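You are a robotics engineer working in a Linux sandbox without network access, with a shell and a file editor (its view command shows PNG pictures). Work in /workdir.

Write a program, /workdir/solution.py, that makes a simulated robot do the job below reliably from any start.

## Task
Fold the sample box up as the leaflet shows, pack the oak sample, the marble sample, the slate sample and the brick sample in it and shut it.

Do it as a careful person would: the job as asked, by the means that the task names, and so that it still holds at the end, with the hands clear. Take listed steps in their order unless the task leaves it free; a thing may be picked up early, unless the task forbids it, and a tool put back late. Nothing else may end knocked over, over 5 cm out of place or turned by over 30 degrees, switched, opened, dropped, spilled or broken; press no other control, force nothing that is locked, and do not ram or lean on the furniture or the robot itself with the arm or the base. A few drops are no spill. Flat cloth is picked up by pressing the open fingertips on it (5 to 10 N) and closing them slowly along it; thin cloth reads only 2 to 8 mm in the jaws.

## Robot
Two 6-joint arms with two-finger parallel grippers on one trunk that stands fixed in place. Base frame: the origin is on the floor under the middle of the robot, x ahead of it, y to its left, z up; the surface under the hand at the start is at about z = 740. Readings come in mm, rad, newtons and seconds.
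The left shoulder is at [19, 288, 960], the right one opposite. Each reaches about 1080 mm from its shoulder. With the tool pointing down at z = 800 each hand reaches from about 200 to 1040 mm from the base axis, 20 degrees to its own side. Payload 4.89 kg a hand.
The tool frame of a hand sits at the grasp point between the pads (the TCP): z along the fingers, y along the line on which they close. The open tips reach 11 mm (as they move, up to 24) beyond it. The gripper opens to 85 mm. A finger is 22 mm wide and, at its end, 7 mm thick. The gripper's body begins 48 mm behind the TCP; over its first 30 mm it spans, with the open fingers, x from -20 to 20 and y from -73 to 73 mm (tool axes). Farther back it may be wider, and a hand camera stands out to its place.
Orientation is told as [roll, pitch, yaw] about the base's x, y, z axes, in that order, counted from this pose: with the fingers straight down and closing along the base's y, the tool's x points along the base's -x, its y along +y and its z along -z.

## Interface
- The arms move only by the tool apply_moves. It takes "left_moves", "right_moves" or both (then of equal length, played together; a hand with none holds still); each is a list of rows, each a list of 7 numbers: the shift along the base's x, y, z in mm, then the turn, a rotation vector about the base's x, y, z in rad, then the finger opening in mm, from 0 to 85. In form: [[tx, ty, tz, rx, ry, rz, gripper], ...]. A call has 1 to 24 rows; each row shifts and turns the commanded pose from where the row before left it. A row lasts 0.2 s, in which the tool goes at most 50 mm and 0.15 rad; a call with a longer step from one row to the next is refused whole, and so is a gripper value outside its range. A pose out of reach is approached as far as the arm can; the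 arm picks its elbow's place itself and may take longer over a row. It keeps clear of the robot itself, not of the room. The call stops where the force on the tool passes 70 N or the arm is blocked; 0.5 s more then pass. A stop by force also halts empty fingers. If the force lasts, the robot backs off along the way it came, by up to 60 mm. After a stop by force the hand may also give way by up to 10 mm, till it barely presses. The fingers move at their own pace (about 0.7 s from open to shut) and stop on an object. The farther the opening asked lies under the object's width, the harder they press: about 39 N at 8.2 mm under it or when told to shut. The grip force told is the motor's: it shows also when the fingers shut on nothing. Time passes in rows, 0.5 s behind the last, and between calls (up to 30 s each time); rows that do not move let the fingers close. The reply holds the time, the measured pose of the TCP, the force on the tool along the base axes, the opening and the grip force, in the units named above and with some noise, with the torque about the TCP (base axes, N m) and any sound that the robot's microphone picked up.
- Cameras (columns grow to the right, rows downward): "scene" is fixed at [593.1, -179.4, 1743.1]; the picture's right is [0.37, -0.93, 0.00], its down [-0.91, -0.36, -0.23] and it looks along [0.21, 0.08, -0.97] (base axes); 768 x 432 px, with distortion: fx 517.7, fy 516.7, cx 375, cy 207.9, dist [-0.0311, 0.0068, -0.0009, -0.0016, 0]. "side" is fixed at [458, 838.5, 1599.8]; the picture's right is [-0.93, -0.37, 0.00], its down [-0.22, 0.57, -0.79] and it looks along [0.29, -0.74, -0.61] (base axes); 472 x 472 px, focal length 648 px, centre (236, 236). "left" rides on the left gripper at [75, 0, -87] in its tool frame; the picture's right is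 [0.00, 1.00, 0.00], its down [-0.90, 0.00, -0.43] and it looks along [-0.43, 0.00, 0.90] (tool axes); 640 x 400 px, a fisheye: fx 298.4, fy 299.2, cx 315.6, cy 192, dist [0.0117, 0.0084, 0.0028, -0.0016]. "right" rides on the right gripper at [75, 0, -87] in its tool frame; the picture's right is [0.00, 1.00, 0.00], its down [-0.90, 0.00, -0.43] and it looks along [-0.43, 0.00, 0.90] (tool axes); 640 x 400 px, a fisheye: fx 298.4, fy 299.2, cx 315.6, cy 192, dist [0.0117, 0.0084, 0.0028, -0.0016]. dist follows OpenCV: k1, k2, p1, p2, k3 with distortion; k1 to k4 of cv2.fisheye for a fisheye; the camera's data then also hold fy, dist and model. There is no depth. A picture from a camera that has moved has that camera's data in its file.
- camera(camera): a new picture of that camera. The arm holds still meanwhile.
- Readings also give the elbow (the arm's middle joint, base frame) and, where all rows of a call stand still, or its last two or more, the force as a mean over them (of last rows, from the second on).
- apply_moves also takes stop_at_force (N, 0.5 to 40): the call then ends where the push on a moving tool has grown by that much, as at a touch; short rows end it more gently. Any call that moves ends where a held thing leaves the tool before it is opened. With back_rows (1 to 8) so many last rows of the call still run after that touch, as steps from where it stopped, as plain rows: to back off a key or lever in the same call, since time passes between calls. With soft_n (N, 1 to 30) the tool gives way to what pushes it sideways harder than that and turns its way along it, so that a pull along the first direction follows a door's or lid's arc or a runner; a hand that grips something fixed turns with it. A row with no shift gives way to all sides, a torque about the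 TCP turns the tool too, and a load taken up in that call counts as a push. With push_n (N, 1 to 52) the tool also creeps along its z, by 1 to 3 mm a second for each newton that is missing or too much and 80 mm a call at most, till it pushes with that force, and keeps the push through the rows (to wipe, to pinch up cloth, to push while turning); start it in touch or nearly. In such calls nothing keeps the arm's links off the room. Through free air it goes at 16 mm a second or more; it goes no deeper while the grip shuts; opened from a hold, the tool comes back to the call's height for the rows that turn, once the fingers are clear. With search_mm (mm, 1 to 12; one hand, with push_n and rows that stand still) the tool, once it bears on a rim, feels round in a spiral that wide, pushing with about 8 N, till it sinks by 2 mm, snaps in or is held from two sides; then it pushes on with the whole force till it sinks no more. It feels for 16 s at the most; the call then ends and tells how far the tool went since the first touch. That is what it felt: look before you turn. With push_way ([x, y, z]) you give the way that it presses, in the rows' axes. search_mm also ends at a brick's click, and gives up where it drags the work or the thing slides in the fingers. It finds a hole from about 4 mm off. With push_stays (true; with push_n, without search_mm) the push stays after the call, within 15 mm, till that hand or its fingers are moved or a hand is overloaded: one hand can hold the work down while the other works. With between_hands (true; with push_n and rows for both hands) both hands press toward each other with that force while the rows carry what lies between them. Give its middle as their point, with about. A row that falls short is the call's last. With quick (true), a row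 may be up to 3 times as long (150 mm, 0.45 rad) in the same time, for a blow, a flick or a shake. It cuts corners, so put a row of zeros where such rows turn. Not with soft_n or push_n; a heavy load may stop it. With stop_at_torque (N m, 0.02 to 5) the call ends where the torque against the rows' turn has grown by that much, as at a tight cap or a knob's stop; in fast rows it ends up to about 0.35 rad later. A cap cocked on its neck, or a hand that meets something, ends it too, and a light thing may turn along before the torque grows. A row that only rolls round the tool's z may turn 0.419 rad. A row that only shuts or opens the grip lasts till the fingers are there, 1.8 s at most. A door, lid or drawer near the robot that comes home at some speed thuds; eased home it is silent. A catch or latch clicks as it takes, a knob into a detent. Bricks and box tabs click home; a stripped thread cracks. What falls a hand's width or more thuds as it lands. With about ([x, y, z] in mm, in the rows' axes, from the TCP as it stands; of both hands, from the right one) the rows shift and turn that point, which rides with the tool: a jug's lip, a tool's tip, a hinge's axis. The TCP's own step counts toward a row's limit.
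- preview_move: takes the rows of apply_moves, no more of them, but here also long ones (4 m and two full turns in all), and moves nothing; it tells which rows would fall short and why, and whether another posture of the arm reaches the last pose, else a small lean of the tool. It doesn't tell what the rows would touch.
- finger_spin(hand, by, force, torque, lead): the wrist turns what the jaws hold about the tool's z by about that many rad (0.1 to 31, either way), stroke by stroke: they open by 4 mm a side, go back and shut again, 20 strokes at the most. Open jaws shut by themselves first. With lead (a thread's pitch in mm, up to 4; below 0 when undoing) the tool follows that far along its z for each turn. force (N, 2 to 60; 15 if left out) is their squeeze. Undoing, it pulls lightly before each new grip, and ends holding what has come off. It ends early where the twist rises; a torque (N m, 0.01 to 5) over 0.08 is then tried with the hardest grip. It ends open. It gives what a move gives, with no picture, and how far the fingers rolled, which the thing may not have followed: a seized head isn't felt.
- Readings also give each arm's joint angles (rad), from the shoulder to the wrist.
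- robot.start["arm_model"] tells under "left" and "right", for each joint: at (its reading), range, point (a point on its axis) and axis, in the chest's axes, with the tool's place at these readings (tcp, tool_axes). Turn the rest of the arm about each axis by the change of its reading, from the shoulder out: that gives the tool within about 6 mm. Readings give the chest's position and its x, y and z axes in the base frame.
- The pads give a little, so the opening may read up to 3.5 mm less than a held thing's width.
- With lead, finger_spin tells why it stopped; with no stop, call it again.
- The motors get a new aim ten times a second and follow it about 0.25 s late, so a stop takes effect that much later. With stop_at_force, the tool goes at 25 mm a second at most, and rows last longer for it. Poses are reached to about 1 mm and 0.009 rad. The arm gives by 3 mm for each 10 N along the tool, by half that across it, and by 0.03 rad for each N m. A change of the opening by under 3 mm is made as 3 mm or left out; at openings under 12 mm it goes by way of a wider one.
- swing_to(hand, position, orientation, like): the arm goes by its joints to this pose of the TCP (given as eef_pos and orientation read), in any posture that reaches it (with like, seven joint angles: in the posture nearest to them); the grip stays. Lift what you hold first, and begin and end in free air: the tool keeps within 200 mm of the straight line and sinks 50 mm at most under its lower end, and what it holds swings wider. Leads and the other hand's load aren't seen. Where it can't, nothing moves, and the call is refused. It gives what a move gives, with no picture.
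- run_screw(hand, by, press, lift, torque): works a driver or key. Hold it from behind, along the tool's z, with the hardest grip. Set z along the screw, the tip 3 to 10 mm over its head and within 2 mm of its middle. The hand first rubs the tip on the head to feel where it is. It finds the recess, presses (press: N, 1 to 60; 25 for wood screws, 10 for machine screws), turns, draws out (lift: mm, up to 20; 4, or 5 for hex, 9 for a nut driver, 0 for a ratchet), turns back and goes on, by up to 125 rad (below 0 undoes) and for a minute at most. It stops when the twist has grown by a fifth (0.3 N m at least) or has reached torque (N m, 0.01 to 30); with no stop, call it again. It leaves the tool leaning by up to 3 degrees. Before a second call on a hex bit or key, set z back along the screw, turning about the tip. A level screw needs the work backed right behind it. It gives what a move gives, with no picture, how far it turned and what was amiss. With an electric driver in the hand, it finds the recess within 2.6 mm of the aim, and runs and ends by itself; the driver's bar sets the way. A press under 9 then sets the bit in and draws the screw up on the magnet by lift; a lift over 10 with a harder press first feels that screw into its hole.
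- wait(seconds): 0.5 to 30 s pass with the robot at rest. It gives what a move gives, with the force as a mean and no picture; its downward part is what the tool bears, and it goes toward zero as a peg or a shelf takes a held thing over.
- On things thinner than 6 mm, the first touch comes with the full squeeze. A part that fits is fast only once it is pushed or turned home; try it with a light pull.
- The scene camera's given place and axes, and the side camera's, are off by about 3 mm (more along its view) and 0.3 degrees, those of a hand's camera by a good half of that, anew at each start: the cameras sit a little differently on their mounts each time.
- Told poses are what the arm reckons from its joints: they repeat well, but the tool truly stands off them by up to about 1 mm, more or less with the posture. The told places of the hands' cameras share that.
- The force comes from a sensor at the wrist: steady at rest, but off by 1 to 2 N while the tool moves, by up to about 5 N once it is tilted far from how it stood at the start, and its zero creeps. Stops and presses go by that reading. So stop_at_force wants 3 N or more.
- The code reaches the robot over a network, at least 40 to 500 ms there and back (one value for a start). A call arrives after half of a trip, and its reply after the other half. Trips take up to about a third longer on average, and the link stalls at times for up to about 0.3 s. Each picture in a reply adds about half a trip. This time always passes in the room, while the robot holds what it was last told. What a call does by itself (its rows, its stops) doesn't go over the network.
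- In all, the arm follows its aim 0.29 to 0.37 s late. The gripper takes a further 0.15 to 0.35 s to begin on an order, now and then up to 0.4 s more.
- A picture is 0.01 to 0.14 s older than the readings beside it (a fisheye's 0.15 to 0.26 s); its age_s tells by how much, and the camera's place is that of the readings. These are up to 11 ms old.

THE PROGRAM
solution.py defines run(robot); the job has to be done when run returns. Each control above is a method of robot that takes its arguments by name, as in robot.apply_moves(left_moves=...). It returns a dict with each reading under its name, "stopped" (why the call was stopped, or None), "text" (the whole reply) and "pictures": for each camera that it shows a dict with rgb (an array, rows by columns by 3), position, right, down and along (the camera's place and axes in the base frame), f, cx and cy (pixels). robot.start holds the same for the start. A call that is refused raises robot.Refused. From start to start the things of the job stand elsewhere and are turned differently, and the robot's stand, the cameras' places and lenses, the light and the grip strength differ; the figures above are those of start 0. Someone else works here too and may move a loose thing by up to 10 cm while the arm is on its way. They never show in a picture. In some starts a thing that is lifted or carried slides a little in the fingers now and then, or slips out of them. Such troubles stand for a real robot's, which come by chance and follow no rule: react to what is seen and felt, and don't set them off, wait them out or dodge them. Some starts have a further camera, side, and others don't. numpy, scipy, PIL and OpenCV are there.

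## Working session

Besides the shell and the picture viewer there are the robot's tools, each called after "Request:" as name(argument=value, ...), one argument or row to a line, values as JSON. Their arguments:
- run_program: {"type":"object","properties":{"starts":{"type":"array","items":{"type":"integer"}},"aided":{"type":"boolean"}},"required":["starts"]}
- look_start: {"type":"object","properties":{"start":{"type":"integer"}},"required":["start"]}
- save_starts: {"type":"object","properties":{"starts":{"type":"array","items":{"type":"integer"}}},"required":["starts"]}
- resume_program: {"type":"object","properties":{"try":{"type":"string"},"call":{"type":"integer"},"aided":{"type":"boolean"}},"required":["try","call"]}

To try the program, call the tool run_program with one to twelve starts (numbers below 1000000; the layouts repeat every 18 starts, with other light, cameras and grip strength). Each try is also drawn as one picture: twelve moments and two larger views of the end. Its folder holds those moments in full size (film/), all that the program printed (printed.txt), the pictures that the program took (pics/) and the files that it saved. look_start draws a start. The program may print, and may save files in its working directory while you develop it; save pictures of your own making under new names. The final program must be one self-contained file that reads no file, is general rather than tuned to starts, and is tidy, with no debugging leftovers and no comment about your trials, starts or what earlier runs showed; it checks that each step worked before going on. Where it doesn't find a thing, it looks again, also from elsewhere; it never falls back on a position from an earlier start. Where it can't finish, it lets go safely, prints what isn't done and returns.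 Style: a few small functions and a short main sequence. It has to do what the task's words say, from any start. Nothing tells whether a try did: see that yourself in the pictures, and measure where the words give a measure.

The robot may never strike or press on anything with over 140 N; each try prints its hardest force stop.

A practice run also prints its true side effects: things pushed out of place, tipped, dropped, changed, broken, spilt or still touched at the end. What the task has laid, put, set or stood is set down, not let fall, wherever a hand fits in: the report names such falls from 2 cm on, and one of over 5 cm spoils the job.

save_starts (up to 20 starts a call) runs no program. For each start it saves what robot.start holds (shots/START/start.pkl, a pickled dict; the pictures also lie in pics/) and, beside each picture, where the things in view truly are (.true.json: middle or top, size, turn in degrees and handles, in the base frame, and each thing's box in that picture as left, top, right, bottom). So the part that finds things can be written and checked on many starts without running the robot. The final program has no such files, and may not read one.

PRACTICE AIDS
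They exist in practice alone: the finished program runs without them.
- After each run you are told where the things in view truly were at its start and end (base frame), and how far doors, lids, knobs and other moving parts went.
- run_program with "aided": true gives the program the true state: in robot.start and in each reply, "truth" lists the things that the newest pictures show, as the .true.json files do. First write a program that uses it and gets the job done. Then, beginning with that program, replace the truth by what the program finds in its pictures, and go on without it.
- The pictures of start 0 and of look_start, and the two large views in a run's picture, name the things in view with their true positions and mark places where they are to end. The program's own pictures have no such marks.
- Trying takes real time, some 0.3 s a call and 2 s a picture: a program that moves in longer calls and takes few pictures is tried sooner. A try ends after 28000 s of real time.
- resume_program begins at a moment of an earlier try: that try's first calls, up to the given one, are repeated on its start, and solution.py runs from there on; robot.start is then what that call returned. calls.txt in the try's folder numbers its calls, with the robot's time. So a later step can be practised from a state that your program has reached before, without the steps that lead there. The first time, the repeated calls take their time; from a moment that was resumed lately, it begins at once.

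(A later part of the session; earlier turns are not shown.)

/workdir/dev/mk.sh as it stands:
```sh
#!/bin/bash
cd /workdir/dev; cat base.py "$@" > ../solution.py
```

View /workdir/v/a.png

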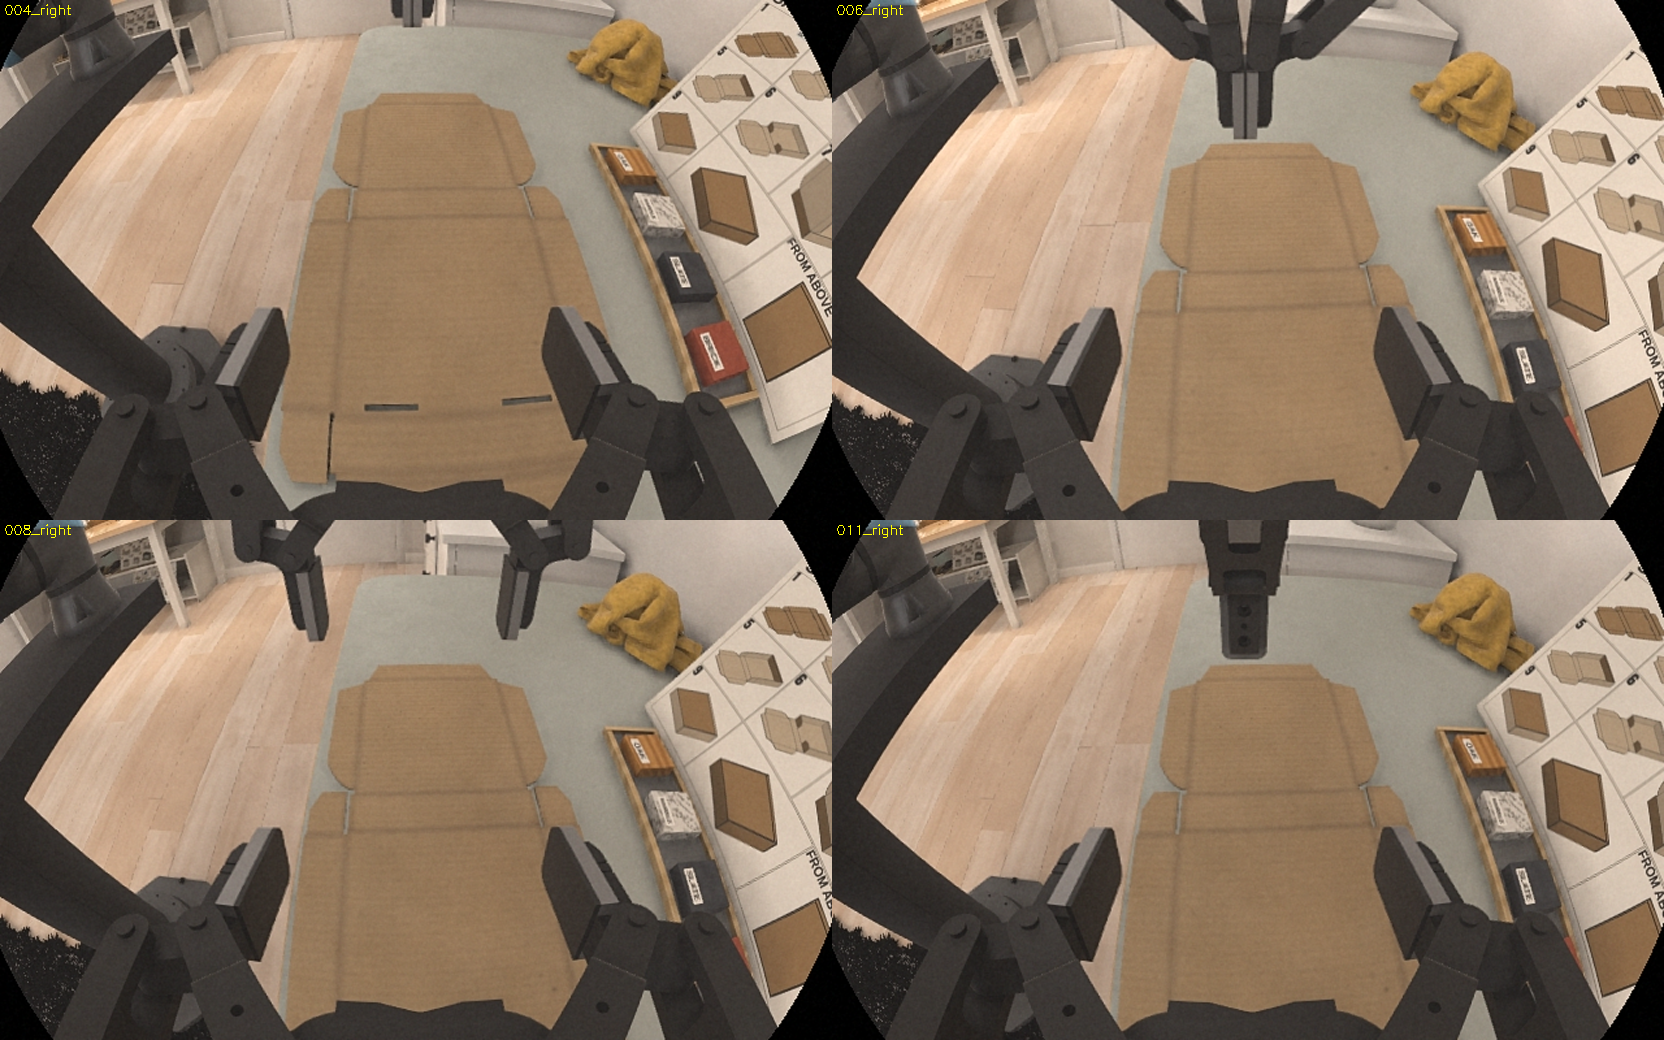

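```bash
cd /workdir; cat > dev/base.py <<'E'
import numpy as np, cv2, json
from scipy.spatial.transform import Rotation as Rot
np.set_printoptions(precision=1, suppress=True, linewidth=160)
R0 = np.diag([-1.0, 1.0, -1.0])
def rv(v): return Rot.from_rotvec(v).as_matrix()
def Rx(d): return rv([np.radians(d),0,0])
def Ry(d): return rv([0,np.radians(d),0])
def Rz(d): return rv([0,0,np.radians(d)])
def cos(d): return np.cos(np.radians(d))
def sin(d): return np.sin(np.radians(d))
def reach(g): return 11 + np.sqrt(57.5**2 - (37 - (85.4 - g)/2)**2) - 44
HANDS = ('left', 'right')
class Bot:
    def __init__(s, robot):
        s.r = robot; s.last = robot.start; s.T = {}
        if 'left_eef_pos' not in s.last: s.last = robot.wait(seconds=0.5)
        s.cmd = {h: (*s.pose(h), min(85, max(0, round(s.last[h+'_opening'])))) for h in HANDS}
        s.o = np.zeros(3); s.B = np.eye(3)
    def pose(s, h):
        return np.array(s.last[h+'_eef_pos'], float), Rot.from_euler('xyz', s.last[h+'_orientation']).as_matrix() @ R0
    def F(s, h): return np.array(s.last[h+'_ft_force']) @ s.B
    def wait(s, t=0.5): s.last = s.r.wait(seconds=t)
    def extra(s, rep=None):
        return [l[:110] for l in (rep or s.last)['text'].split('\n') if not l.startswith(('clock','left_','right_','chest','left joints','right joints','truth')) and 'as much as was asked' not in l]
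    def at(s, h, off=(0,0,0)):
        p, R = s.pose(h); return (p + R @ (np.array([0,0,reach(s.cmd[h][2])]) + off) - s.o) @ s.B
    def show(s, tag='', hands=HANDS):
        print(tag, 't', s.last['clock'], s.extra() or '', *[f"| {h[0]} {s.at(h)} F{s.F(h)} g{s.last[h+'_opening']}" for h in hands])
    def ang(s, cam='scene', only=None):
        s.cam(cam); T = {t['name'].replace('sample box ',''): t for t in s.rep['truth']}
        s.T.update(T); b = T.get('sample box', {})
        print('     ', b.get('centre'), b.get('yaw'), b.get('tilt'), ', '.join(f"{n.replace('left ','L').replace('right ','R')} {t['now']:.0f}" for n, t in sorted(T.items()) if 'now' in t and abs(t['now']) > 0.5))
    def frame(s, x, y, yaw): s.o = np.array([x, y, 740.]); s.B = Rz(yaw)
    def tip(s, p, R, g=0, off=(0,0,0)):
        R = s.B @ R @ R0
        return (s.o + s.B @ np.array(p, float) - R @ (np.array([0,0,reach(g)]) + off), R, g)
    def by(s, h, d, g=None):
        p, R, g0 = s.cmd[h]; return (p + s.B @ np.array(d, float), R, g0 if g is None else g)
    def go(s, step=40, turn=0.13, **kw):
        ways = {h: kw.pop(h) for h in HANDS if h in kw}
        ways = {h: (w if isinstance(w, list) else [w]) for h, w in ways.items()}
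        n = max(len(w) for w in ways.values())
        cur = dict(s.cmd); rows = {h: [] for h in ways}; poses = {h: [s.cmd[h]] for h in ways}
        for i in range(n):
            seg = {}; m = 1
            for h, w in ways.items():
                p, R, g = w[min(i, len(w)-1)]
                p0, Ra, g0 = cur[h]
                p = p0 if p is None else np.array(p, float); R = Ra if R is None else R; g = g0 if g is None else g
                d = p - p0; r = Rot.from_matrix(R @ Ra.T).as_rotvec()
                m = max(m, int(np.ceil(max(np.linalg.norm(d)/step, np.linalg.norm(r)/turn))))
                seg[h] = (d, r, g, p0, Ra); cur[h] = (p, R, g)
            for h, (d, r, g, p0, Ra) in seg.items():
                rows[h] += [[*map(float, d/m), *map(float, r/m), float(g)]] * m
                poses[h] += [(p0 + d*k/m, rv(r*k/m) @ Ra, g) for k in range(1, m+1)]
        N = len(next(iter(rows.values())))
        for i in range(0, N, 24):
            s.last = rep = s.r.apply_moves(**{h+'_moves': rows[h][i:i+24] for h in rows}, **kw)
            for h in rows: s.cmd[h] = poses[h][min(N, i+24)]
            if rep['stopped'] or s.extra():
                for h in rows:
                    p, R = s.pose(h)
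                    if rep['stopped'] or np.linalg.norm(p - s.cmd[h][0]) > 12:
                        P = np.array([q[0] for q in poses[h][i:i+25]]); d = P[1:] - P[:-1]
                        t = np.clip(((p - P[:-1])*d).sum(1)/((d*d).sum(1)+1e-9), 0, 1); Q = P[:-1] + d*t[:,None]
                        k = np.argmin(np.linalg.norm(Q - p, axis=1))
                        s.cmd[h] = (Q[k], poses[h][i+k+1][1] if np.allclose(poses[h][i][1], s.cmd[h][1]) else R, poses[h][i+k+1][2]) if 'as much as' in (rep['stopped'] or '') else (p, R, s.cmd[h][2])
                if s.extra(): print('   !!', s.extra())
                if rep['stopped']: break
        return rep
    def cam(s, c):
        s.rep = s.r.camera(camera=c)
        return s.rep['pictures'][c]
E
cat > dev/e3.py <<'E'
def run(robot):
    b = Bot(robot); b.frame(731,-86,1.3)
    RL, RR = Rx(-30), Rx(20)
    b.go(left=[b.tip([20,55,60], RL), b.tip([20,55,12], RL, off=(0,7,0))], right=[b.tip([145,-40,100], RR), b.tip([145,-40,12], RR, off=(0,-7,0))]); b.show()
    b.go(left=b.by('left',[0,0,-20]), stop_at_force=3, step=2); b.show()
    b.go(left=b.by('left',[0,0,-6]), step=2); b.show()
    b.go(right=b.by('right',[0,0,-20]), stop_at_force=3, step=2); b.show()
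    b.go(right=b.by('right',[-15,0,0]), stop_at_force=5, step=1); b.show()
    p0, R, _ = b.cmd['right']
    L = 39
    def pt(a, d=0):
        if a <= 90: return (p0 + b.B @ np.array([L*cos(a) - L - d, 0, min(L*sin(a), 26)]), R, 0)
        return (p0 + b.B @ np.array([-L + 1.35 + 25*cos(a)/sin(a), 0, 26]), R, 0)
    b.go(right=pt(0,1.2)); b.show('press')
    b.go(right=[pt(a,1.2) for a in range(3,22,3)]); b.show('21'); b.ang()
    b.go(right=[pt(a,1.2) for a in range(24,46,3)]); b.show('45'); b.ang()
    for A in (60, 90, 105, 120, 135):
        b.go(right=[pt(a) for a in range(45,A+1,5)]); b.show(str(A), ['right']); b.ang()
        b.go(right=(p0 + b.B @ np.array([5,0,10]), R, 0), step=8); b.ang()
    b.wait(10); b.ang(); b.wait(30); b.ang()
E
dev/mk.sh e3.py
```

```text
(no output)
```

Request:
run_program(
  starts=[2],
  aided=true,
)

```text
start 2: the program ran to its end; ended at 87 s after 34 calls; force stops 0; side effects: sample box is still touched; picture: runs/004_start2/film.png
truly, at the start (base frame, mm): sample box middle [731.0, -86.0, 741.0], turned 1.0 degrees; oak sample middle [958.0, 83.0, 753.0], turned -87.0 degrees; sample box inside top [731.0, -84.0, 743.0], turned 1.0 degrees; marble sample middle [958.0, 4.0, 753.0], turned -94.0 degrees; slate sample middle [958.0, -75.0, 753.0], turned -92.0 degrees; brick sample middle [958.0, -154.0, 753.0], turned -85.0 degrees; sample box lid flap middle [723.0, 233.0, 741.0], turned to 0.0 degrees (shut 90.0, open 0.0); sample box left lid wing middle [629.0, 131.0, 741.0], turned to 0.0 degrees (shut 90.0, open 0.0); sample box lid middle [726.0, 131.0, 741.0], turned to 0.0 degrees (shut 90.0, open 0.0); sample box left front ear middle [628.0, -201.0, 741.0], turned to 0.0 degrees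 (shut 90.0, open 0.0); sample box inner wall middle [735.0, -243.0, 741.0], turned to 0.0 degrees (shut 90.0, open 0.0); sample box wall top middle [735.0, -220.0, 741.0], turned to 0.0 degrees (shut 90.0, open 0.0); sample box front wall middle [734.0, -197.0, 741.0], turned to -0.0 degrees (shut 90.0, open 0.0); sample box right lid wing middle [822.0, 136.0, 741.0], turned to 0.0 degrees (shut 90.0, open 0.0); sample box left side middle [625.0, -89.0, 741.0], turned to 0.0 degrees (shut 90.0, open 0.0); sample box left back ear middle [622.0, 22.0, 741.0], turned to 0.0 degrees (shut 90.0, open 0.0)
truly, at the end (base frame, mm): sample box middle [727.0, -85.0, 741.0], turned -1.0 degrees; oak sample middle [958.0, 83.0, 753.0], turned -87.0 degrees; sample box inside top [727.0, -83.0, 743.0], turned -1.0 degrees; marble sample middle [958.0, 4.0, 753.0], turned -94.0 degrees; slate sample middle [958.0, -75.0, 753.0], turned -92.0 degrees; brick sample middle [958.0, -154.0, 753.0], turned -85.0 degrees; sample box back wall middle [728.0, 26.0, 741.0], turned to 0.0 degrees (shut 90.0, open 0.0); sample box right side middle [833.0, -87.0, 742.0], turned to 0.0 degrees (shut 90.0, open 0.0); sample box right front ear middle [831.0, -199.0, 742.0], turned to 0.0 degrees (shut 90.0, open 0.0); sample box right back ear middle [834.0, 24.0, 742.0], turned to 0.0 degrees (shut 90.0, open 0.0); sample tray middle [958.0, -35.0, 745.0], turned -90.0 degrees; sample box left back ear middle [623.0, 27.0, 742.0], turned to 0.0 degrees (shut 90.0, open 0.0); sample box left side middle [620.0, -83.0, 742.0], turned to 0.0 degrees (shut 90.0, open 0.0); sample box lid middle [730.0, 132.0, 741.0], turned to -0.0 degrees (shut 90.0, open 0.0); sample box front wall middle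 [725.0, -196.0, 742.0], turned to -0.0 degrees (shut 90.0, open 0.0); sample box wall top middle [724.0, -219.0, 742.0], turned to -0.0 degrees (shut 90.0, open 0.0)
truly, parts that move: sample box lid flap turns from 90 (shut) to 0 (open) degrees: 0 at the start, 0 to 0 on the way, 0 at the end; sample box left lid wing turns from 90 (shut) to 0 (open) degrees: 0 at the start, 0 to 0 on the way, 0 at the end; sample box lid turns from 90 (shut) to 0 (open) degrees: 0 at the start, 0 to 0 on the way, -0 at the end; sample box left front ear turns from 90 (shut) to 0 (open) degrees: 0 at the start, 0 to 0 on the way, 0 at the end; sample box inner wall turns from 90 (shut) to 0 (open) degrees: 0 at the start, 0 to 0 on the way, -0 at the end; sample box wall top turns from 90 (shut) to 0 (open) degrees: 0 at the start, 0 to 0 on the way, -0 at the end; sample box front wall turns from 90 (shut) to 0 (open) degrees: -0 at the start, -0 to -0 on the way, -0 at the end; sample box right lid wing turns from 90 (shut) to 0 (open) degrees: 0 at the start, 0 to 0 on the way, 0 at the end
 t 3.1  | l [20.  49.  15.5] F[ 0.8 -0.1  1. ] g0.0 | r [146.  -32.7  15.4] F[-0.3  0.  -0.1] g0.0
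 t 5.3  | l [19.5 49.1  4.7] F[ 0.4 -0.8  2.5] g0.0 | r [145.8 -33.1  14.2] F[ 0.1 -0.   0. ] g0.0
 t 6.6  | l [19.5 49.3  3.9] F[-2.3  0.2 11.1] g0.0 | r [145.6 -33.1  14.5] F[-0.1  0.1 -0.1] g0.0
 t 9.0  | l [19.7 49.2  4.6] F[ 0.4 -1.2  4.1] g0.0 | r [146.2 -33.    1.3] F[-0.2 -0.2  0.5] g0.0
 t 12.7  | l [19.2 49.6  4.6] F[-0.9 -0.8  4.7] g0.0 | r [131.1 -32.7   1.3] F[1.6 0.1 0.6] g0.0
press t 13.6  | l [19.2 49.5  4.5] F[-0.6 -0.4  4.7] g0.0 | r [129.8 -33.    1.8] F[ 2.6 -0.6  0.1] g0.0
21 t 15.7  | l [19.3 49.5  4.5] F[-0.2 -0.8  4.1] g0.0 | r [126.9 -32.4  14.6] F[ 0.1 -0.3 -0.3] g0.0
      [726.0, -85.0, 741.0] -1.0 0 
45 t 18.1  | l [19.4 49.5  4.5] F[-0.1 -0.8  4.2] g0.0 | r [118.1 -32.4  27. ] F[-0.1 -0.2 -0.2] g0.0
      [726.0, -85.0, 741.0] -1.0 0 
60 t 19.7  | r [111.5 -32.8  27.3] F[ 0.4 -0.1  0.4] g0.0
      [726.0, -85.0, 741.0] -1.0 0 
      [726.0, -85.0, 741.0] -1.0 0 
90 t 24.2  | r [ 91.5 -32.9  27.2] F[ 0.2 -0.   0.2] g0.0
      [726.0, -85.0, 741.0] -1.0 0 
      [726.0, -85.0, 741.0] -1.0 0 
105 t 29.6  | r [ 86.5 -33.3  27. ] F[0.2 0.2 0.3] g0.0
      [727.0, -85.0, 741.0] -1.0 0 
      [727.0, -85.0, 741.0] -1.0 0 
120 t 35.9  | r [ 78.2 -33.8  26.1] F[ 0.3 -0.1  0. ] g0.0
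      [727.0, -85.0, 741.0] -1.0 0 
      [727.0, -85.0, 741.0] -1.0 0 
135 t 42.9  | r [ 67.7 -33.7  26.5] F[0.3 0.1 0.1] g0.0
      [727.0, -85.0, 741.0] -1.0 0 
      [727.0, -85.0, 741.0] -1.0 0 
      [727.0, -85.0, 741.0] -1.0 0 
      [727.0, -85.0, 741.0] -1.0 0
```

```bash
cd /workdir; cat >> dev/base.py <<'E'
    def hold(s, h, n=25):
        g = s.cmd[h][2]
        s.last = s.r.apply_moves(**{h+'_moves': [[0,0,0,0,0,0,g]]*5}, push_n=n, push_way=[0,0,-1], push_stays=True)
        s.cmd[h] = (*s.pose(h), g)
E
python3 - <<'E'
s=open('/workdir/dev/e3.py').read()
s=s.replace("b.go(left=b.by('left',[0,0,-6]), step=2); b.show()","b.hold('left',25); b.show()")
s=s.replace("b.tip([20,55,60], RL), b.tip([20,55,12]","b.tip([20,35,60], RL), b.tip([20,35,12]").replace("145,-40","145,-20")
s=s.replace("b.wait(10); b.ang(); b.wait(30); b.ang()","b.wait(30); b.ang()")
s=s.replace("b.show('21'); b.ang()","b.show('21'); b.ang('right')").replace("b.ang()","b.ang('right')")
open('/workdir/dev/e3.py','w').write(s)
E
dev/mk.sh e3.py
```

```text
(no output)
```

Request:
run_program(
  starts=[2],
  aided=true,
)

```text
start 2: the program ran to its end; ended at 77 s after 32 calls; force stops 0; side effects: sample box is still touched; picture: runs/005_start2/film.png
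truly, at the start (base frame, mm): sample box middle [731.0, -86.0, 741.0], turned 1.0 degrees; oak sample middle [958.0, 83.0, 753.0], turned -87.0 degrees; sample box inside top [731.0, -84.0, 743.0], turned 1.0 degrees; marble sample middle [958.0, 4.0, 753.0], turned -94.0 degrees; slate sample middle [958.0, -75.0, 753.0], turned -92.0 degrees; brick sample middle [958.0, -154.0, 753.0], turned -85.0 degrees; sample box lid flap middle [723.0, 233.0, 741.0], turned to 0.0 degrees (shut 90.0, open 0.0); sample box left lid wing middle [629.0, 131.0, 741.0], turned to 0.0 degrees (shut 90.0, open 0.0); sample box lid middle [726.0, 131.0, 741.0], turned to 0.0 degrees (shut 90.0, open 0.0); sample box left front ear middle [628.0, -201.0, 741.0], turned to 0.0 degrees (shut 90.0, open 0.0); sample box inner wall middle [735.0, -243.0, 741.0], turned to 0.0 degrees (shut 90.0, open 0.0); sample box wall top middle [735.0, -220.0, 741.0], turned to 0.0 degrees (shut 90.0, open 0.0); sample box front wall middle [734.0, -197.0, 741.0], turned to -0.0 degrees (shut 90.0, open 0.0); sample box right lid wing middle [822.0, 136.0, 741.0], turned to 0.0 degrees (shut 90.0, open 0.0); sample box left side middle [625.0, -89.0, 741.0], turned to 0.0 degrees (shut 90.0, open 0.0); sample box left back ear middle [622.0, 22.0, 741.0], turned to 0.0 degrees (shut 90.0, open 0.0)
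truly, at the end (base frame, mm): sample box middle [732.0, -86.0, 741.0], turned 1.0 degrees; oak sample middle [958.0, 83.0, 753.0], turned -87.0 degrees; sample box inside top [732.0, -84.0, 743.0], turned 1.0 degrees; marble sample middle [958.0, 4.0, 753.0], turned -94.0 degrees; slate sample middle [958.0, -75.0, 753.0], turned -92.0 degrees; brick sample middle [958.0, -154.0, 753.0], turned -85.0 degrees; sample box right side middle [839.0, -84.0, 742.0], turned to 0.5 degrees (shut 90.0, open 0.0); sample box back wall middle [730.0, 25.0, 741.0], turned to 0.0 degrees (shut 90.0, open 0.0); sample box right front ear middle [841.0, -197.0, 742.0], turned to -0.0 degrees (shut 90.0, open 0.0); sample box right back ear middle [836.0, 26.0, 742.0], turned to 0.0 degrees (shut 90.0, open 0.0); sample tray middle [958.0, -35.0, 745.0], turned -90.0 degrees; sample box left side middle [626.0, -88.0, 742.0], turned to 0.0 degrees (shut 90.0, open 0.0); sample box left back ear middle [625.0, 22.0, 742.0], turned to 0.0 degrees (shut 90.0, open 0.0); sample box front wall middle [735.0, -197.0, 741.0], turned to -0.0 degrees (shut 90.0, open 0.0); sample box wall top middle [735.0, -220.0, 742.0], turned to -0.0 degrees (shut 90.0, open 0.0); sample box lid middle [728.0, 131.0, 741.0], turned to -0.0 degrees (shut 90.0, open 0.0)
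truly, parts that move: sample box lid flap turns from 90 (shut) to 0 (open) degrees: 0 at the start, 0 to 0 on the way, 0 at the end; sample box left lid wing turns from 90 (shut) to 0 (open) degrees: 0 at the start, 0 to 0 on the way, 0 at the end; sample box lid turns from 90 (shut) to 0 (open) degrees: 0 at the start, 0 to 0 on the way, -0 at the end; sample box left front ear turns from 90 (shut) to 0 (open) degrees: 0 at the start, 0 to 0 on the way, 0 at the end; sample box inner wall turns from 90 (shut) to 0 (open) degrees: 0 at the start, 0 to 0 on the way, -0 at the end; sample box wall top turns from 90 (shut) to 0 (open) degrees: 0 at the start, 0 to 0 on the way, -0 at the end; sample box front wall turns from 90 (shut) to 0 (open) degrees: -0 at the start, -0 to -0 on the way, -0 at the end; sample box right lid wing turns from 90 (shut) to 0 (open) degrees: 0 at the start, 0 to 0 on the way, 0 at the end
 t 3.3  | l [19.5 29.1 16.1] F[ 0.7 -0.2  1.9] g0.0 | r [144.6 -12.4  14.6] F[-0.3  0.2  0.3] g0.0
 t 5.6  | l [19.7 28.8  4.9] F[ 0.1 -0.1  2.5] g0.0 | r [144.9 -12.6  14.4] F[ 0.   0.2 -0.1] g0.0
 t 7.3  | l [19.7 28.9  3.1] F[-5.7  1.4 25.9] g0.0 | r [144.4 -12.6  15.1] F[-0.1  0.2 -0.1] g0.0
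 t 9.7  | l [19.8 28.9  3.1] F[-5.2  1.2 26.2] g0.0 | r [144.2 -12.8   1.4] F[ 0.4 -0.   1.7] g0.0
 t 12.6  | l [19.9 28.8  3.1] F[-5.7  1.5 26. ] g0.0 | r [136.3 -12.6   1.4] F[2.4 0.  1.2] g0.0
press t 13.5  | l [20.  28.8  3.1] F[-5.7  1.1 26.3] g0.0 | r [136.3 -12.6   1.4] F[ 4.6 -0.9  0.5] g0.0
21 t 16.4  | l [20.  28.8  3.1] F[-4.9  1.1 26.2] g0.0 | r [132.5 -12.4  14.7] F[-0.1 -0.2 -0.2] g0.0
      [731.0, -86.0, 741.0] 1.0 0 
45 t 18.9  | l [20.1 28.8  3.1] F[-4.6  1.1 25.7] g0.0 | r [123.8 -12.2  26.6] F[-0.  -0.1 -0.4] g0.0
      [732.0, -86.0, 741.0] 1.0 0 
60 t 20.5  | r [117.  -12.2  26.5] F[-0.  -0.1  0. ] g0.0
      [732.0, -86.0, 741.0] 1.0 0 
      [732.0, -86.0, 741.0] 1.0 0 
90 t 24.9  | r [ 97.3 -12.5  26.5] F[ 0.2 -0.4 -0.1] g0.0
      [732.0, -86.0, 741.0] 1.0 0 
      [732.0, -86.0, 741.0] 1.0 0 
105 t 30.4  | r [ 92.  -12.6  26.1] F[ 0.4  0.1 -0.2] g0.0
      [732.0, -86.0, 741.0] 1.0 0 
      [732.0, -86.0, 741.0] 1.0 0 
120 t 36.6  | r [ 84.  -13.5  26.2] F[ 0.7  0.1 -0.1] g0.0
      [732.0, -86.0, 741.0] 1.0 0 
      [732.0, -86.0, 741.0] 1.0 0 
135 t 43.7  | r [ 73.2 -13.   26.4] F[0.2 0.1 0.3] g0.0
      [732.0, -86.0, 741.0] 1.0 0 
      [732.0, -86.0, 741.0] 1.0 0 
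      [732.0, -86.0, 741.0] 1.0 0
```

```bash
cd /workdir; head -7 runs/005_start2/calls.txt; cat > dev/e4.py <<'E'
def run(robot):
    b = Bot(robot); b.frame(731,-86,1.3)
    way = list(b.B @ [-1,0,0])
    for dz in (0,1,1,1,1,2,2,3,3):
        b.last = robot.apply_moves(right_moves=[[0,0,dz/2,0,0,0,0]]*2+[[0]*7]*(3 if dz==0 else 0), push_n=10, push_way=way); b.show(str(dz))
        if dz: b.ang('right')
        if b.at('right')[0] < 125: break
E
dev/mk.sh e4.py
```

```text
1 3.3 s apply_moves
2 5.6 s apply_moves
3 7.3 s apply_moves
4 9.7 s apply_moves
5 12.6 s apply_moves
6 13.5 s apply_moves
7 16.4 s apply_moves
```

Request:
resume_program(
  try="005_start2",
  call=5,
  aided=true,
)

```text
start 2: the program ran to its end; ended at 24 s after 17 calls; force stops 0; side effects: sample box is still touched; picture: runs/006_start2/film.png
truly, at the start (base frame, mm): sample box middle [731.0, -86.0, 741.0], turned 1.0 degrees; oak sample middle [958.0, 83.0, 753.0], turned -87.0 degrees; sample box inside top [731.0, -84.0, 743.0], turned 1.0 degrees; marble sample middle [958.0, 4.0, 753.0], turned -94.0 degrees; slate sample middle [958.0, -75.0, 753.0], turned -92.0 degrees; brick sample middle [958.0, -154.0, 753.0], turned -85.0 degrees; sample box lid flap middle [723.0, 233.0, 741.0], turned to 0.0 degrees (shut 90.0, open 0.0); sample box left lid wing middle [629.0, 131.0, 741.0], turned to 0.0 degrees (shut 90.0, open 0.0); sample box lid middle [726.0, 131.0, 741.0], turned to 0.0 degrees (shut 90.0, open 0.0); sample box left front ear middle [628.0, -201.0, 741.0], turned to 0.0 degrees (shut 90.0, open 0.0); sample box inner wall middle [735.0, -243.0, 741.0], turned to 0.0 degrees (shut 90.0, open 0.0); sample box wall top middle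 [735.0, -220.0, 741.0], turned to 0.0 degrees (shut 90.0, open 0.0); sample box front wall middle [734.0, -197.0, 741.0], turned to -0.0 degrees (shut 90.0, open 0.0); sample box right lid wing middle [822.0, 136.0, 741.0], turned to 0.0 degrees (shut 90.0, open 0.0); sample box left side middle [625.0, -89.0, 741.0], turned to 0.0 degrees (shut 90.0, open 0.0); sample box left back ear middle [622.0, 22.0, 741.0], turned to 0.0 degrees (shut 90.0, open 0.0)
truly, at the end (base frame, mm): sample box middle [731.0, -86.0, 741.0], turned 1.0 degrees; oak sample middle [958.0, 83.0, 753.0], turned -87.0 degrees; sample box inside top [731.0, -85.0, 743.0], turned 1.0 degrees; marble sample middle [958.0, 4.0, 753.0], turned -94.0 degrees; slate sample middle [958.0, -75.0, 753.0], turned -92.0 degrees; brick sample middle [958.0, -154.0, 753.0], turned -85.0 degrees; sample box right side middle [837.0, -84.0, 741.0], turned to 0.0 degrees (shut 90.0, open 0.0); sample box back wall middle [729.0, 25.0, 741.0], turned to 0.0 degrees (shut 90.0, open 0.0); sample box right front ear middle [840.0, -196.0, 742.0], turned to 0.0 degrees (shut 90.0, open 0.0); sample box right back ear middle [835.0, 27.0, 741.0], turned to 0.0 degrees (shut 90.0, open 0.0); sample tray middle [958.0, -35.0, 745.0], turned -90.0 degrees; sample box left side middle [625.0, -89.0, 741.0], turned to 0.0 degrees (shut 90.0, open 0.0); sample box left back ear middle [623.0, 22.0, 741.0], turned to 0.0 degrees (shut 90.0, open 0.0); sample box front wall middle [734.0, -197.0, 742.0], turned to -0.0 degrees (shut 90.0, open 0.0); sample box wall top middle [734.0, -220.0, 742.0], turned to -0.0 degrees (shut 90.0, open 0.0); sample box lid middle [726.0, 131.0, 742.0], turned to -0.0 degrees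 (shut 90.0, open 0.0)
truly, parts that move: sample box lid flap turns from 90 (shut) to 0 (open) degrees: 0 at the start, 0 to 0 on the way, 0 at the end; sample box left lid wing turns from 90 (shut) to 0 (open) degrees: 0 at the start, 0 to 0 on the way, 0 at the end; sample box lid turns from 90 (shut) to 0 (open) degrees: 0 at the start, 0 to 0 on the way, -0 at the end; sample box left front ear turns from 90 (shut) to 0 (open) degrees: 0 at the start, 0 to 0 on the way, 0 at the end; sample box inner wall turns from 90 (shut) to 0 (open) degrees: 0 at the start, 0 to 0 on the way, 0 at the end; sample box wall top turns from 90 (shut) to 0 (open) degrees: 0 at the start, 0 to 0 on the way, -0 at the end; sample box front wall turns from 90 (shut) to 0 (open) degrees: -0 at the start, -0 to -0 on the way, -0 at the end; sample box right lid wing turns from 90 (shut) to 0 (open) degrees: 0 at the start, 0 to 0 on the way, 0 at the end
0 t 14.3  | l [20.2 28.9  3.2] F[-5.8  1.2 26.9] g0.0 | r [136.1 -12.6   1.5] F[9.4 0.2 0.3] g0.0
1 t 15.4  | l [20.2 28.9  3.2] F[-5.3  1.2 24.4] g0.0 | r [136.  -12.9   2.6] F[ 9.7 -0.   0.1] g0.0
      [731.0, -86.0, 741.0] 1.0 0 Rside 2
1 t 16.6  | l [20.1 28.9  3.2] F[-5.4  1.1 24.7] g0.0 | r [136.3 -12.7   3.4] F[ 9.3 -0.  -0.4] g0.0
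      [731.0, -86.0, 741.0] 1.0 0 Rside 3
1 t 17.8  | l [20.1 28.8  3.2] F[-5.5  1.  24.7] g0.0 | r [135.9 -12.6   4.1] F[10.  -0.  -1.3] g0.0
      [731.0, -86.0, 741.0] 1.0 0 Rside 4
1 t 19.1  | l [20.1 28.8  3.2] F[-5.7  1.7 24.7] g0.0 | r [135.9 -12.7   5. ] F[ 9.6  0.1 -1.4] g0.0
      [731.0, -86.0, 741.0] 1.0 0 Rside 5
2 t 20.3  | l [20.1 28.8  3.2] F[-5.8  0.9 24.6] g0.0 | r [135.6 -12.7   6.7] F[ 9.7  0.3 -2.3] g0.0
      [731.0, -86.0, 741.0] 1.0 0 Rside 7
2 t 21.5  | l [20.1 28.8  3.2] F[-5.8  1.4 24.7] g0.0 | r [135.2 -12.7   8.8] F[ 9.   0.1 -2.4] g0.0
      [731.0, -86.0, 741.0] 1.0 0 
3 t 22.7  | l [20.1 28.8  3.2] F[-4.9  0.8 24. ] g0.0 | r [128.1 -11.8  12.7] F[ 0.1 -0.   0.2] g0.0
      [731.0, -86.0, 741.0] 1.0 0 
3 t 23.9  | l [20.1 28.7  3.2] F[-4.9  0.8 23.7] g0.0 | r [122.9 -12.5  15.4] F[ 0.3 -0.2 -0.1] g0.0
      [731.0, -86.0, 741.0] 1.0 0
```

```bash
cd /workdir; cat > dev/e4.py <<'E'
def run(robot):
    b = Bot(robot); b.frame(731,-86,1.3)
    way = list(b.B @ [-1,0,0])
    p0, R = b.pose('right'); L=39
    b.last = robot.apply_moves(right_moves=[[0]*7]*3+[[0,0,1.5,0,0,0,0]]*10, push_n=12, push_way=way); b.show('lift')
    b.ang('right')
    b.cmd['right'] = (*b.pose('right'), 0)
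    def pt(a, d=0):
        if a <= 90: return (p0 + b.B @ np.array([L*cos(a) - L - d, 0, min(L*sin(a)-6, 26)]), R, 0)
        return (p0 + b.B @ np.array([-L + 1.35 + 25*cos(a)/sin(a), 0, 26]), R, 0)
    if b.T['right side']['now'] < 10: return
    for A in (60, 90, 105, 120, 135):
        b.go(right=[pt(a) for a in range(45,A+1,5)]); b.show(str(A), ['right']); b.ang('right')
        b.go(right=(p0 + b.B @ np.array([5,0,10]), R, 0), step=8); b.ang('right')
    b.wait(30); b.ang('right')
E
dev/mk.sh e4.py
```

```text
(no output)
```

Request:
resume_program(
  try="005_start2",
  call=5,
  aided=true,
)

```text
start 2: the program ran to its end; ended at 16 s after 2 calls; force stops 0; side effects: sample box is still touched; picture: runs/007_start2/film.png
truly, at the start (base frame, mm): sample box middle [731.0, -86.0, 741.0], turned 1.0 degrees; oak sample middle [958.0, 83.0, 753.0], turned -87.0 degrees; sample box inside top [731.0, -84.0, 743.0], turned 1.0 degrees; marble sample middle [958.0, 4.0, 753.0], turned -94.0 degrees; slate sample middle [958.0, -75.0, 753.0], turned -92.0 degrees; brick sample middle [958.0, -154.0, 753.0], turned -85.0 degrees; sample box lid flap middle [723.0, 233.0, 741.0], turned to 0.0 degrees (shut 90.0, open 0.0); sample box left lid wing middle [629.0, 131.0, 741.0], turned to 0.0 degrees (shut 90.0, open 0.0); sample box lid middle [726.0, 131.0, 741.0], turned to 0.0 degrees (shut 90.0, open 0.0); sample box left front ear middle [628.0, -201.0, 741.0], turned to 0.0 degrees (shut 90.0, open 0.0); sample box inner wall middle [735.0, -243.0, 741.0], turned to 0.0 degrees (shut 90.0, open 0.0); sample box wall top middle [735.0, -220.0, 741.0], turned to 0.0 degrees (shut 90.0, open 0.0); sample box front wall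 middle [734.0, -197.0, 741.0], turned to -0.0 degrees (shut 90.0, open 0.0); sample box right lid wing middle [822.0, 136.0, 741.0], turned to 0.0 degrees (shut 90.0, open 0.0); sample box left side middle [625.0, -89.0, 741.0], turned to 0.0 degrees (shut 90.0, open 0.0); sample box left back ear middle [622.0, 22.0, 741.0], turned to 0.0 degrees (shut 90.0, open 0.0)
truly, at the end (base frame, mm): sample box middle [731.0, -86.0, 741.0], turned 1.0 degrees; oak sample middle [958.0, 83.0, 753.0], turned -87.0 degrees; sample box inside top [731.0, -84.0, 743.0], turned 1.0 degrees; marble sample middle [958.0, 4.0, 753.0], turned -94.0 degrees; slate sample middle [958.0, -75.0, 753.0], turned -92.0 degrees; brick sample middle [958.0, -154.0, 753.0], turned -85.0 degrees; sample box right side middle [837.0, -84.0, 742.0], turned to 0.5 degrees (shut 90.0, open 0.0); sample box back wall middle [729.0, 25.0, 742.0], turned to 0.0 degrees (shut 90.0, open 0.0); sample box right front ear middle [839.0, -196.0, 742.0], turned to 0.0 degrees (shut 90.0, open 0.0); sample box right back ear middle [834.0, 27.0, 742.0], turned to 0.0 degrees (shut 90.0, open 0.0); sample tray middle [958.0, -35.0, 745.0], turned -90.0 degrees; sample box left side middle [625.0, -88.0, 742.0], turned to 0.0 degrees (shut 90.0, open 0.0); sample box left back ear middle [623.0, 22.0, 742.0], turned to 0.0 degrees (shut 90.0, open 0.0); sample box front wall middle [734.0, -197.0, 742.0], turned to 0.0 degrees (shut 90.0, open 0.0); sample box wall top middle [734.0, -220.0, 742.0], turned to -0.0 degrees (shut 90.0, open 0.0); sample box lid middle [726.0, 131.0, 742.0], turned to -0.0 degrees (shut 90.0, open 0.0)
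truly, parts that move: sample box lid flap turns from 90 (shut) to 0 (open) degrees: 0 at the start, 0 to 0 on the way, 0 at the end; sample box left lid wing turns from 90 (shut) to 0 (open) degrees: 0 at the start, 0 to 0 on the way, 0 at the end; sample box lid turns from 90 (shut) to 0 (open) degrees: 0 at the start, 0 to 0 on the way, -0 at the end; sample box left front ear turns from 90 (shut) to 0 (open) degrees: 0 at the start, 0 to 0 on the way, 0 at the end; sample box inner wall turns from 90 (shut) to 0 (open) degrees: 0 at the start, 0 to 0 on the way, 0 at the end; sample box wall top turns from 90 (shut) to 0 (open) degrees: 0 at the start, 0 to 0 on the way, -0 at the end; sample box front wall turns from 90 (shut) to 0 (open) degrees: -0 at the start, -0 to -0 on the way, 0 at the end; sample box right lid wing turns from 90 (shut) to 0 (open) degrees: 0 at the start, 0 to 0 on the way, 0 at the end
lift t 15.9  | l [20.1 28.9  3.2] F[-5.1  1.3 24.1] g0.0 | r [120.5 -12.   15.8] F[ 0.3  0.1 -0.2] g0.0
      [731.0, -86.0, 741.0] 1.0 0
```

```bash
cd /workdir; cat > dev/e5.py <<'E'
def run(robot):
    b = Bot(robot); b.frame(731,-86,1.3)
    RL = Rx(-30)
    b.go(left=[b.tip([0,55,60], RL), b.tip([0,55,10], RL, off=(0,7,0))])
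    b.go(left=b.by('left',[0,0,-20]), stop_at_force=3, step=2)
    b.last = robot.apply_moves(left_moves=[[0]*7]*3+[[-5,0,0,0,0,0,0]]*4, push_n=8, push_way=[0,0,-1], push_stays=True); b.show('drag')
    b.last = robot.apply_moves(left_moves=[[-5,0,0,0,0,0,0]]*4, push_n=8, push_way=[0,0,-1], push_stays=True); b.show('drag')
    b.cmd['left'] = (*b.pose('left'), 0)
    b.ang()
    c = b.T['sample box']; b.frame(*c['centre'][:2], c['yaw'])
    if c['centre'][0] > 705: return
    b.hold('left', 25)
    R = Rx(20) @ Ry(-40)
    lead = (-11,-7,0)
    b.go(right=[b.tip([-150,-30,100], R, off=lead), b.tip([-140,-30,-10], R, off=lead), b.tip([-116,-30,-6], R, off=lead)]); b.wait(); b.show('under'); F0 = b.F('right')
    def pt(a, r=30): return b.tip([-86.5-r*cos(a)-1.35*sin(a), -30, 1.35+r*sin(a)-1.35*cos(a)], R, off=lead)
    prev = -5
    for A in (5,10,15,20,30,45,60,90,105,120,135):
        b.go(right=[pt(a) for a in np.linspace(prev,A,5)[1:]]+[pt(A)]*2); f = b.F('right')-F0; p = b.at('right', lead)
        print(A, p, f, 'M', round(f[2]*(p[0]+86.5) - f[0]*(p[2]-1.35)), end=''); b.ang('right'); prev = A
        if A in (30,60,90,105,120,135):
            prev = max(A-70,-5); b.go(right=[pt(a) for a in np.linspace(A,prev,8)[1:]]); print('   back', end=''); b.ang('right')
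    b.wait(30); b.ang('right')
E
dev/mk.sh e5.py
```

```text
(no output)
```

Request:
run_program(
  starts=[2],
  aided=true,
)

```text
start 2: the program ran to its end; ended at 80 s after 44 calls; force stops 0; side effects: sample box is still touched; sample box left side is still touched; picture: runs/008_start2/film.png
truly, at the start (base frame, mm): sample box middle [731.0, -86.0, 741.0], turned 1.0 degrees; oak sample middle [958.0, 83.0, 753.0], turned -87.0 degrees; sample box inside top [731.0, -84.0, 743.0], turned 1.0 degrees; marble sample middle [958.0, 4.0, 753.0], turned -94.0 degrees; slate sample middle [958.0, -75.0, 753.0], turned -92.0 degrees; brick sample middle [958.0, -154.0, 753.0], turned -85.0 degrees; sample box lid flap middle [723.0, 233.0, 741.0], turned to 0.0 degrees (shut 90.0, open 0.0); sample box left lid wing middle [629.0, 131.0, 741.0], turned to 0.0 degrees (shut 90.0, open 0.0); sample box lid middle [726.0, 131.0, 741.0], turned to 0.0 degrees (shut 90.0, open 0.0); sample box left front ear middle [628.0, -201.0, 741.0], turned to 0.0 degrees (shut 90.0, open 0.0); sample box inner wall middle [735.0, -243.0, 741.0], turned to 0.0 degrees (shut 90.0, open 0.0); sample box wall top middle [735.0, -220.0, 741.0], turned to 0.0 degrees (shut 90.0, open 0.0); sample box front wall middle [734.0, -197.0, 741.0], turned to -0.0 degrees (shut 90.0, open 0.0); sample box right lid wing middle [822.0, 136.0, 741.0], turned to 0.0 degrees (shut 90.0, open 0.0); sample box left side middle [625.0, -89.0, 741.0], turned to 0.0 degrees (shut 90.0, open 0.0); sample box left back ear middle [622.0, 22.0, 741.0], turned to 0.0 degrees (shut 90.0, open 0.0)
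truly, at the end (base frame, mm): sample box middle [699.0, -87.0, 741.0], turned 2.0 degrees; oak sample middle [958.0, 83.0, 753.0], turned -87.0 degrees; sample box inside top [699.0, -85.0, 743.0], turned 2.0 degrees; marble sample middle [958.0, 4.0, 753.0], turned -94.0 degrees; slate sample middle [958.0, -75.0, 753.0], turned -92.0 degrees; brick sample middle [958.0, -154.0, 753.0], turned -85.0 degrees; sample box left side middle [604.0, -90.0, 759.0], turned to 65.3 degrees (shut 90.0, open 0.0); sample box back wall middle [696.0, 24.0, 742.0], turned to 0.0 degrees (shut 90.0, open 0.0); sample box left front ear middle [608.0, -202.0, 759.0], turned to 0.0 degrees (shut 90.0, open 0.0); sample box left back ear middle [601.0, 21.0, 759.0], turned to 0.0 degrees (shut 90.0, open 0.0); sample box right back ear middle [802.0, 26.0, 742.0], turned to 0.0 degrees (shut 90.0, open 0.0); sample box right side middle [805.0, -84.0, 742.0], turned to 0.0 degrees (shut 90.0, open 0.0); sample box lid middle [693.0, 130.0, 742.0], turned to -0.0 degrees (shut 90.0, open 0.0); sample box front wall middle [702.0, -198.0, 742.0], turned to -0.0 degrees (shut 90.0, open 0.0); sample box wall top middle [703.0, -221.0, 742.0], turned to -0.0 degrees (shut 90.0, open 0.0); sample box left lid wing middle [596.0, 130.0, 742.0], turned to 0.0 degrees (shut 90.0, open 0.0)
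truly, parts that move: sample box lid flap turns from 90 (shut) to 0 (open) degrees: 0 at the start, 0 to 0 on the way, 0 at the end; sample box left lid wing turns from 90 (shut) to 0 (open) degrees: 0 at the start, 0 to 0 on the way, 0 at the end; sample box lid turns from 90 (shut) to 0 (open) degrees: 0 at the start, -0.1 to 0 on the way, -0 at the end; sample box left front ear turns from 90 (shut) to 0 (open) degrees: 0 at the start, 0 to 0 on the way, 0 at the end; sample box inner wall turns from 90 (shut) to 0 (open) degrees: 0 at the start, 0 to 0 on the way, -0 at the end; sample box wall top turns from 90 (shut) to 0 (open) degrees: 0 at the start, 0 to 0 on the way, -0 at the end; sample box front wall turns from 90 (shut) to 0 (open) degrees: -0 at the start, -0 to -0 on the way, -0 at the end; sample box right lid wing turns from 90 (shut) to 0 (open) degrees: 0 at the start, 0 to 0 on the way, 0 at the end
drag t 6.8  | l [-18.3  50.3   4.1] F[ 3.8 -0.3  6.2] g0.0 | r [-145.8 -151.1  286.3] F[ 0.3 -0.  -0.1] g85.1
drag t 8.3  | l [-38.4  50.6   4.1] F[ 4.  -0.6  6.3] g0.0 | r [-145.9 -151.1  286.3] F[0.1 0.2 0. ] g85.1
      [697.0, -87.0, 741.0] 1.0 0 
under t 13.9  | l [-3.1 50.7  3.2] F[ 2.4  0.4 25.2] g0.0 | r [-126.3  -21.   -11. ] F[-7.2  0.5 -2. ] g0.0
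5 [-117.   -30.    -0.6] [ 3.6  0.2 -4. ] M 129      [699.0, -87.0, 741.0] 1.0 0 Lside 14
10 [-116.6  -29.9    2.3] [ 3.4  0.4 -4.4] M 129      [699.0, -87.0, 741.0] 1.0 0 Lside 17
15 [-116.3  -29.8    5.4] [ 4.8  0.6 -4.4] M 111      [699.0, -87.0, 741.0] 1.0 0 Lside 22
20 [-115.4  -29.9    8.7] [ 4.  -0.4 -4.2] M 92      [699.0, -87.0, 741.0] 1.0 0 Lside 26
30 [-113.1  -29.7   13.8] [ 5.7  0.5 -4.2] M 41      [699.0, -87.0, 741.0] 1.0 0 Lside 34
   back      [699.0, -87.0, 741.0] 1.0 0 Lside 15
45 [-108.9  -29.6   19.9] [ 4.5  0.8 -4.8] M 24      [699.0, -87.0, 741.0] 1.0 0 Lside 45
60 [-103.4  -29.8   25.4] [ 3.2  0.9 -4.4] M -3      [699.0, -87.0, 741.0] 1.0 0 Lside 58
   back      [699.0, -87.0, 741.0] 1.0 0 Lside 27
90 [-90.1 -29.7  30.6] [ 1.6  0.7 -1. ] M -43      [699.0, -87.0, 741.0] 2.0 0 Lside 82
   back      [699.0, -87.0, 741.0] 2.0 0 Lside 40
105 [-81.5 -29.5  31.1] [1.3 0.8 1.3] M -33      [699.0, -87.0, 741.0] 2.0 0 Lside 97
   back      [699.0, -87.0, 741.0] 2.0 0 Lside 49
120 [-73.9 -29.6  29.7] [2.  1.7 4.1] M -6      [699.0, -87.0, 741.0] 2.0 0 Lside 111
   back      [699.0, -87.0, 741.0] 2.0 0 Lside 56
135 [-66.5 -29.6  26.2] [3.2 2.3 5.8] M 35      [699.0, -87.0, 741.0] 2.0 0 Lside 125
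   back      [699.0, -87.0, 741.0] 2.0 0 Lside 65
      [699.0, -87.0, 741.0] 2.0 0 Lside 65
```

```bash
cd /workdir; tail -4 runs/008_start2/calls.txt; cat > dev/e6.py <<'E'
def run(robot):
    b = Bot(robot); b.frame(699,-87,1.7)
    R = Rx(20) @ Ry(-30)
    lead = (-11,-7,0)
    def pt(a, r=30): return b.tip([-86.5-r*cos(a)-1.35*sin(a), -30, 1.35+r*sin(a)-1.35*cos(a)], R, off=lead)
    b.go(right=pt(40,38)); b.wait(); F0 = b.F('right'); print(F0, end=''); b.ang('right')
    prev = 40
    for A, T in ((135,0.5),(135,15),(150,0.5),(165,0.5),(178,0.5),(178,0.5),(178,15)):
        way = [pt(a) for a in np.linspace(prev,min(A,135),8)[1:]]
        if A > 135:
            R = Rx(20); lead = (0,-7,0)
            way += [b.tip([-86.5-26*cos(a)-1.35*sin(a)-11*(180-a)/45, -30, 1.35+26*sin(a)-1.35*cos(a)+(180-a)/45*0], R, off=lead) for a in np.linspace(140,A,5)]
            R = Rx(20) @ Ry(-30); lead = (-11,-7,0)
        b.go(right=way); b.wait(T); f = b.F('right')-F0
        print(A, T, f, end=''); b.ang('right')
        b.go(right=way[::-1][1:]+[pt(40,38)]); print('   back', end=''); b.ang('right')
    b.wait(30); b.ang('right')
E
dev/mk.sh e6.py
```

```text
41 49.4 s apply_moves
42 49.5 s camera
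43 80.2 s wait
44 80.2 s camera
```

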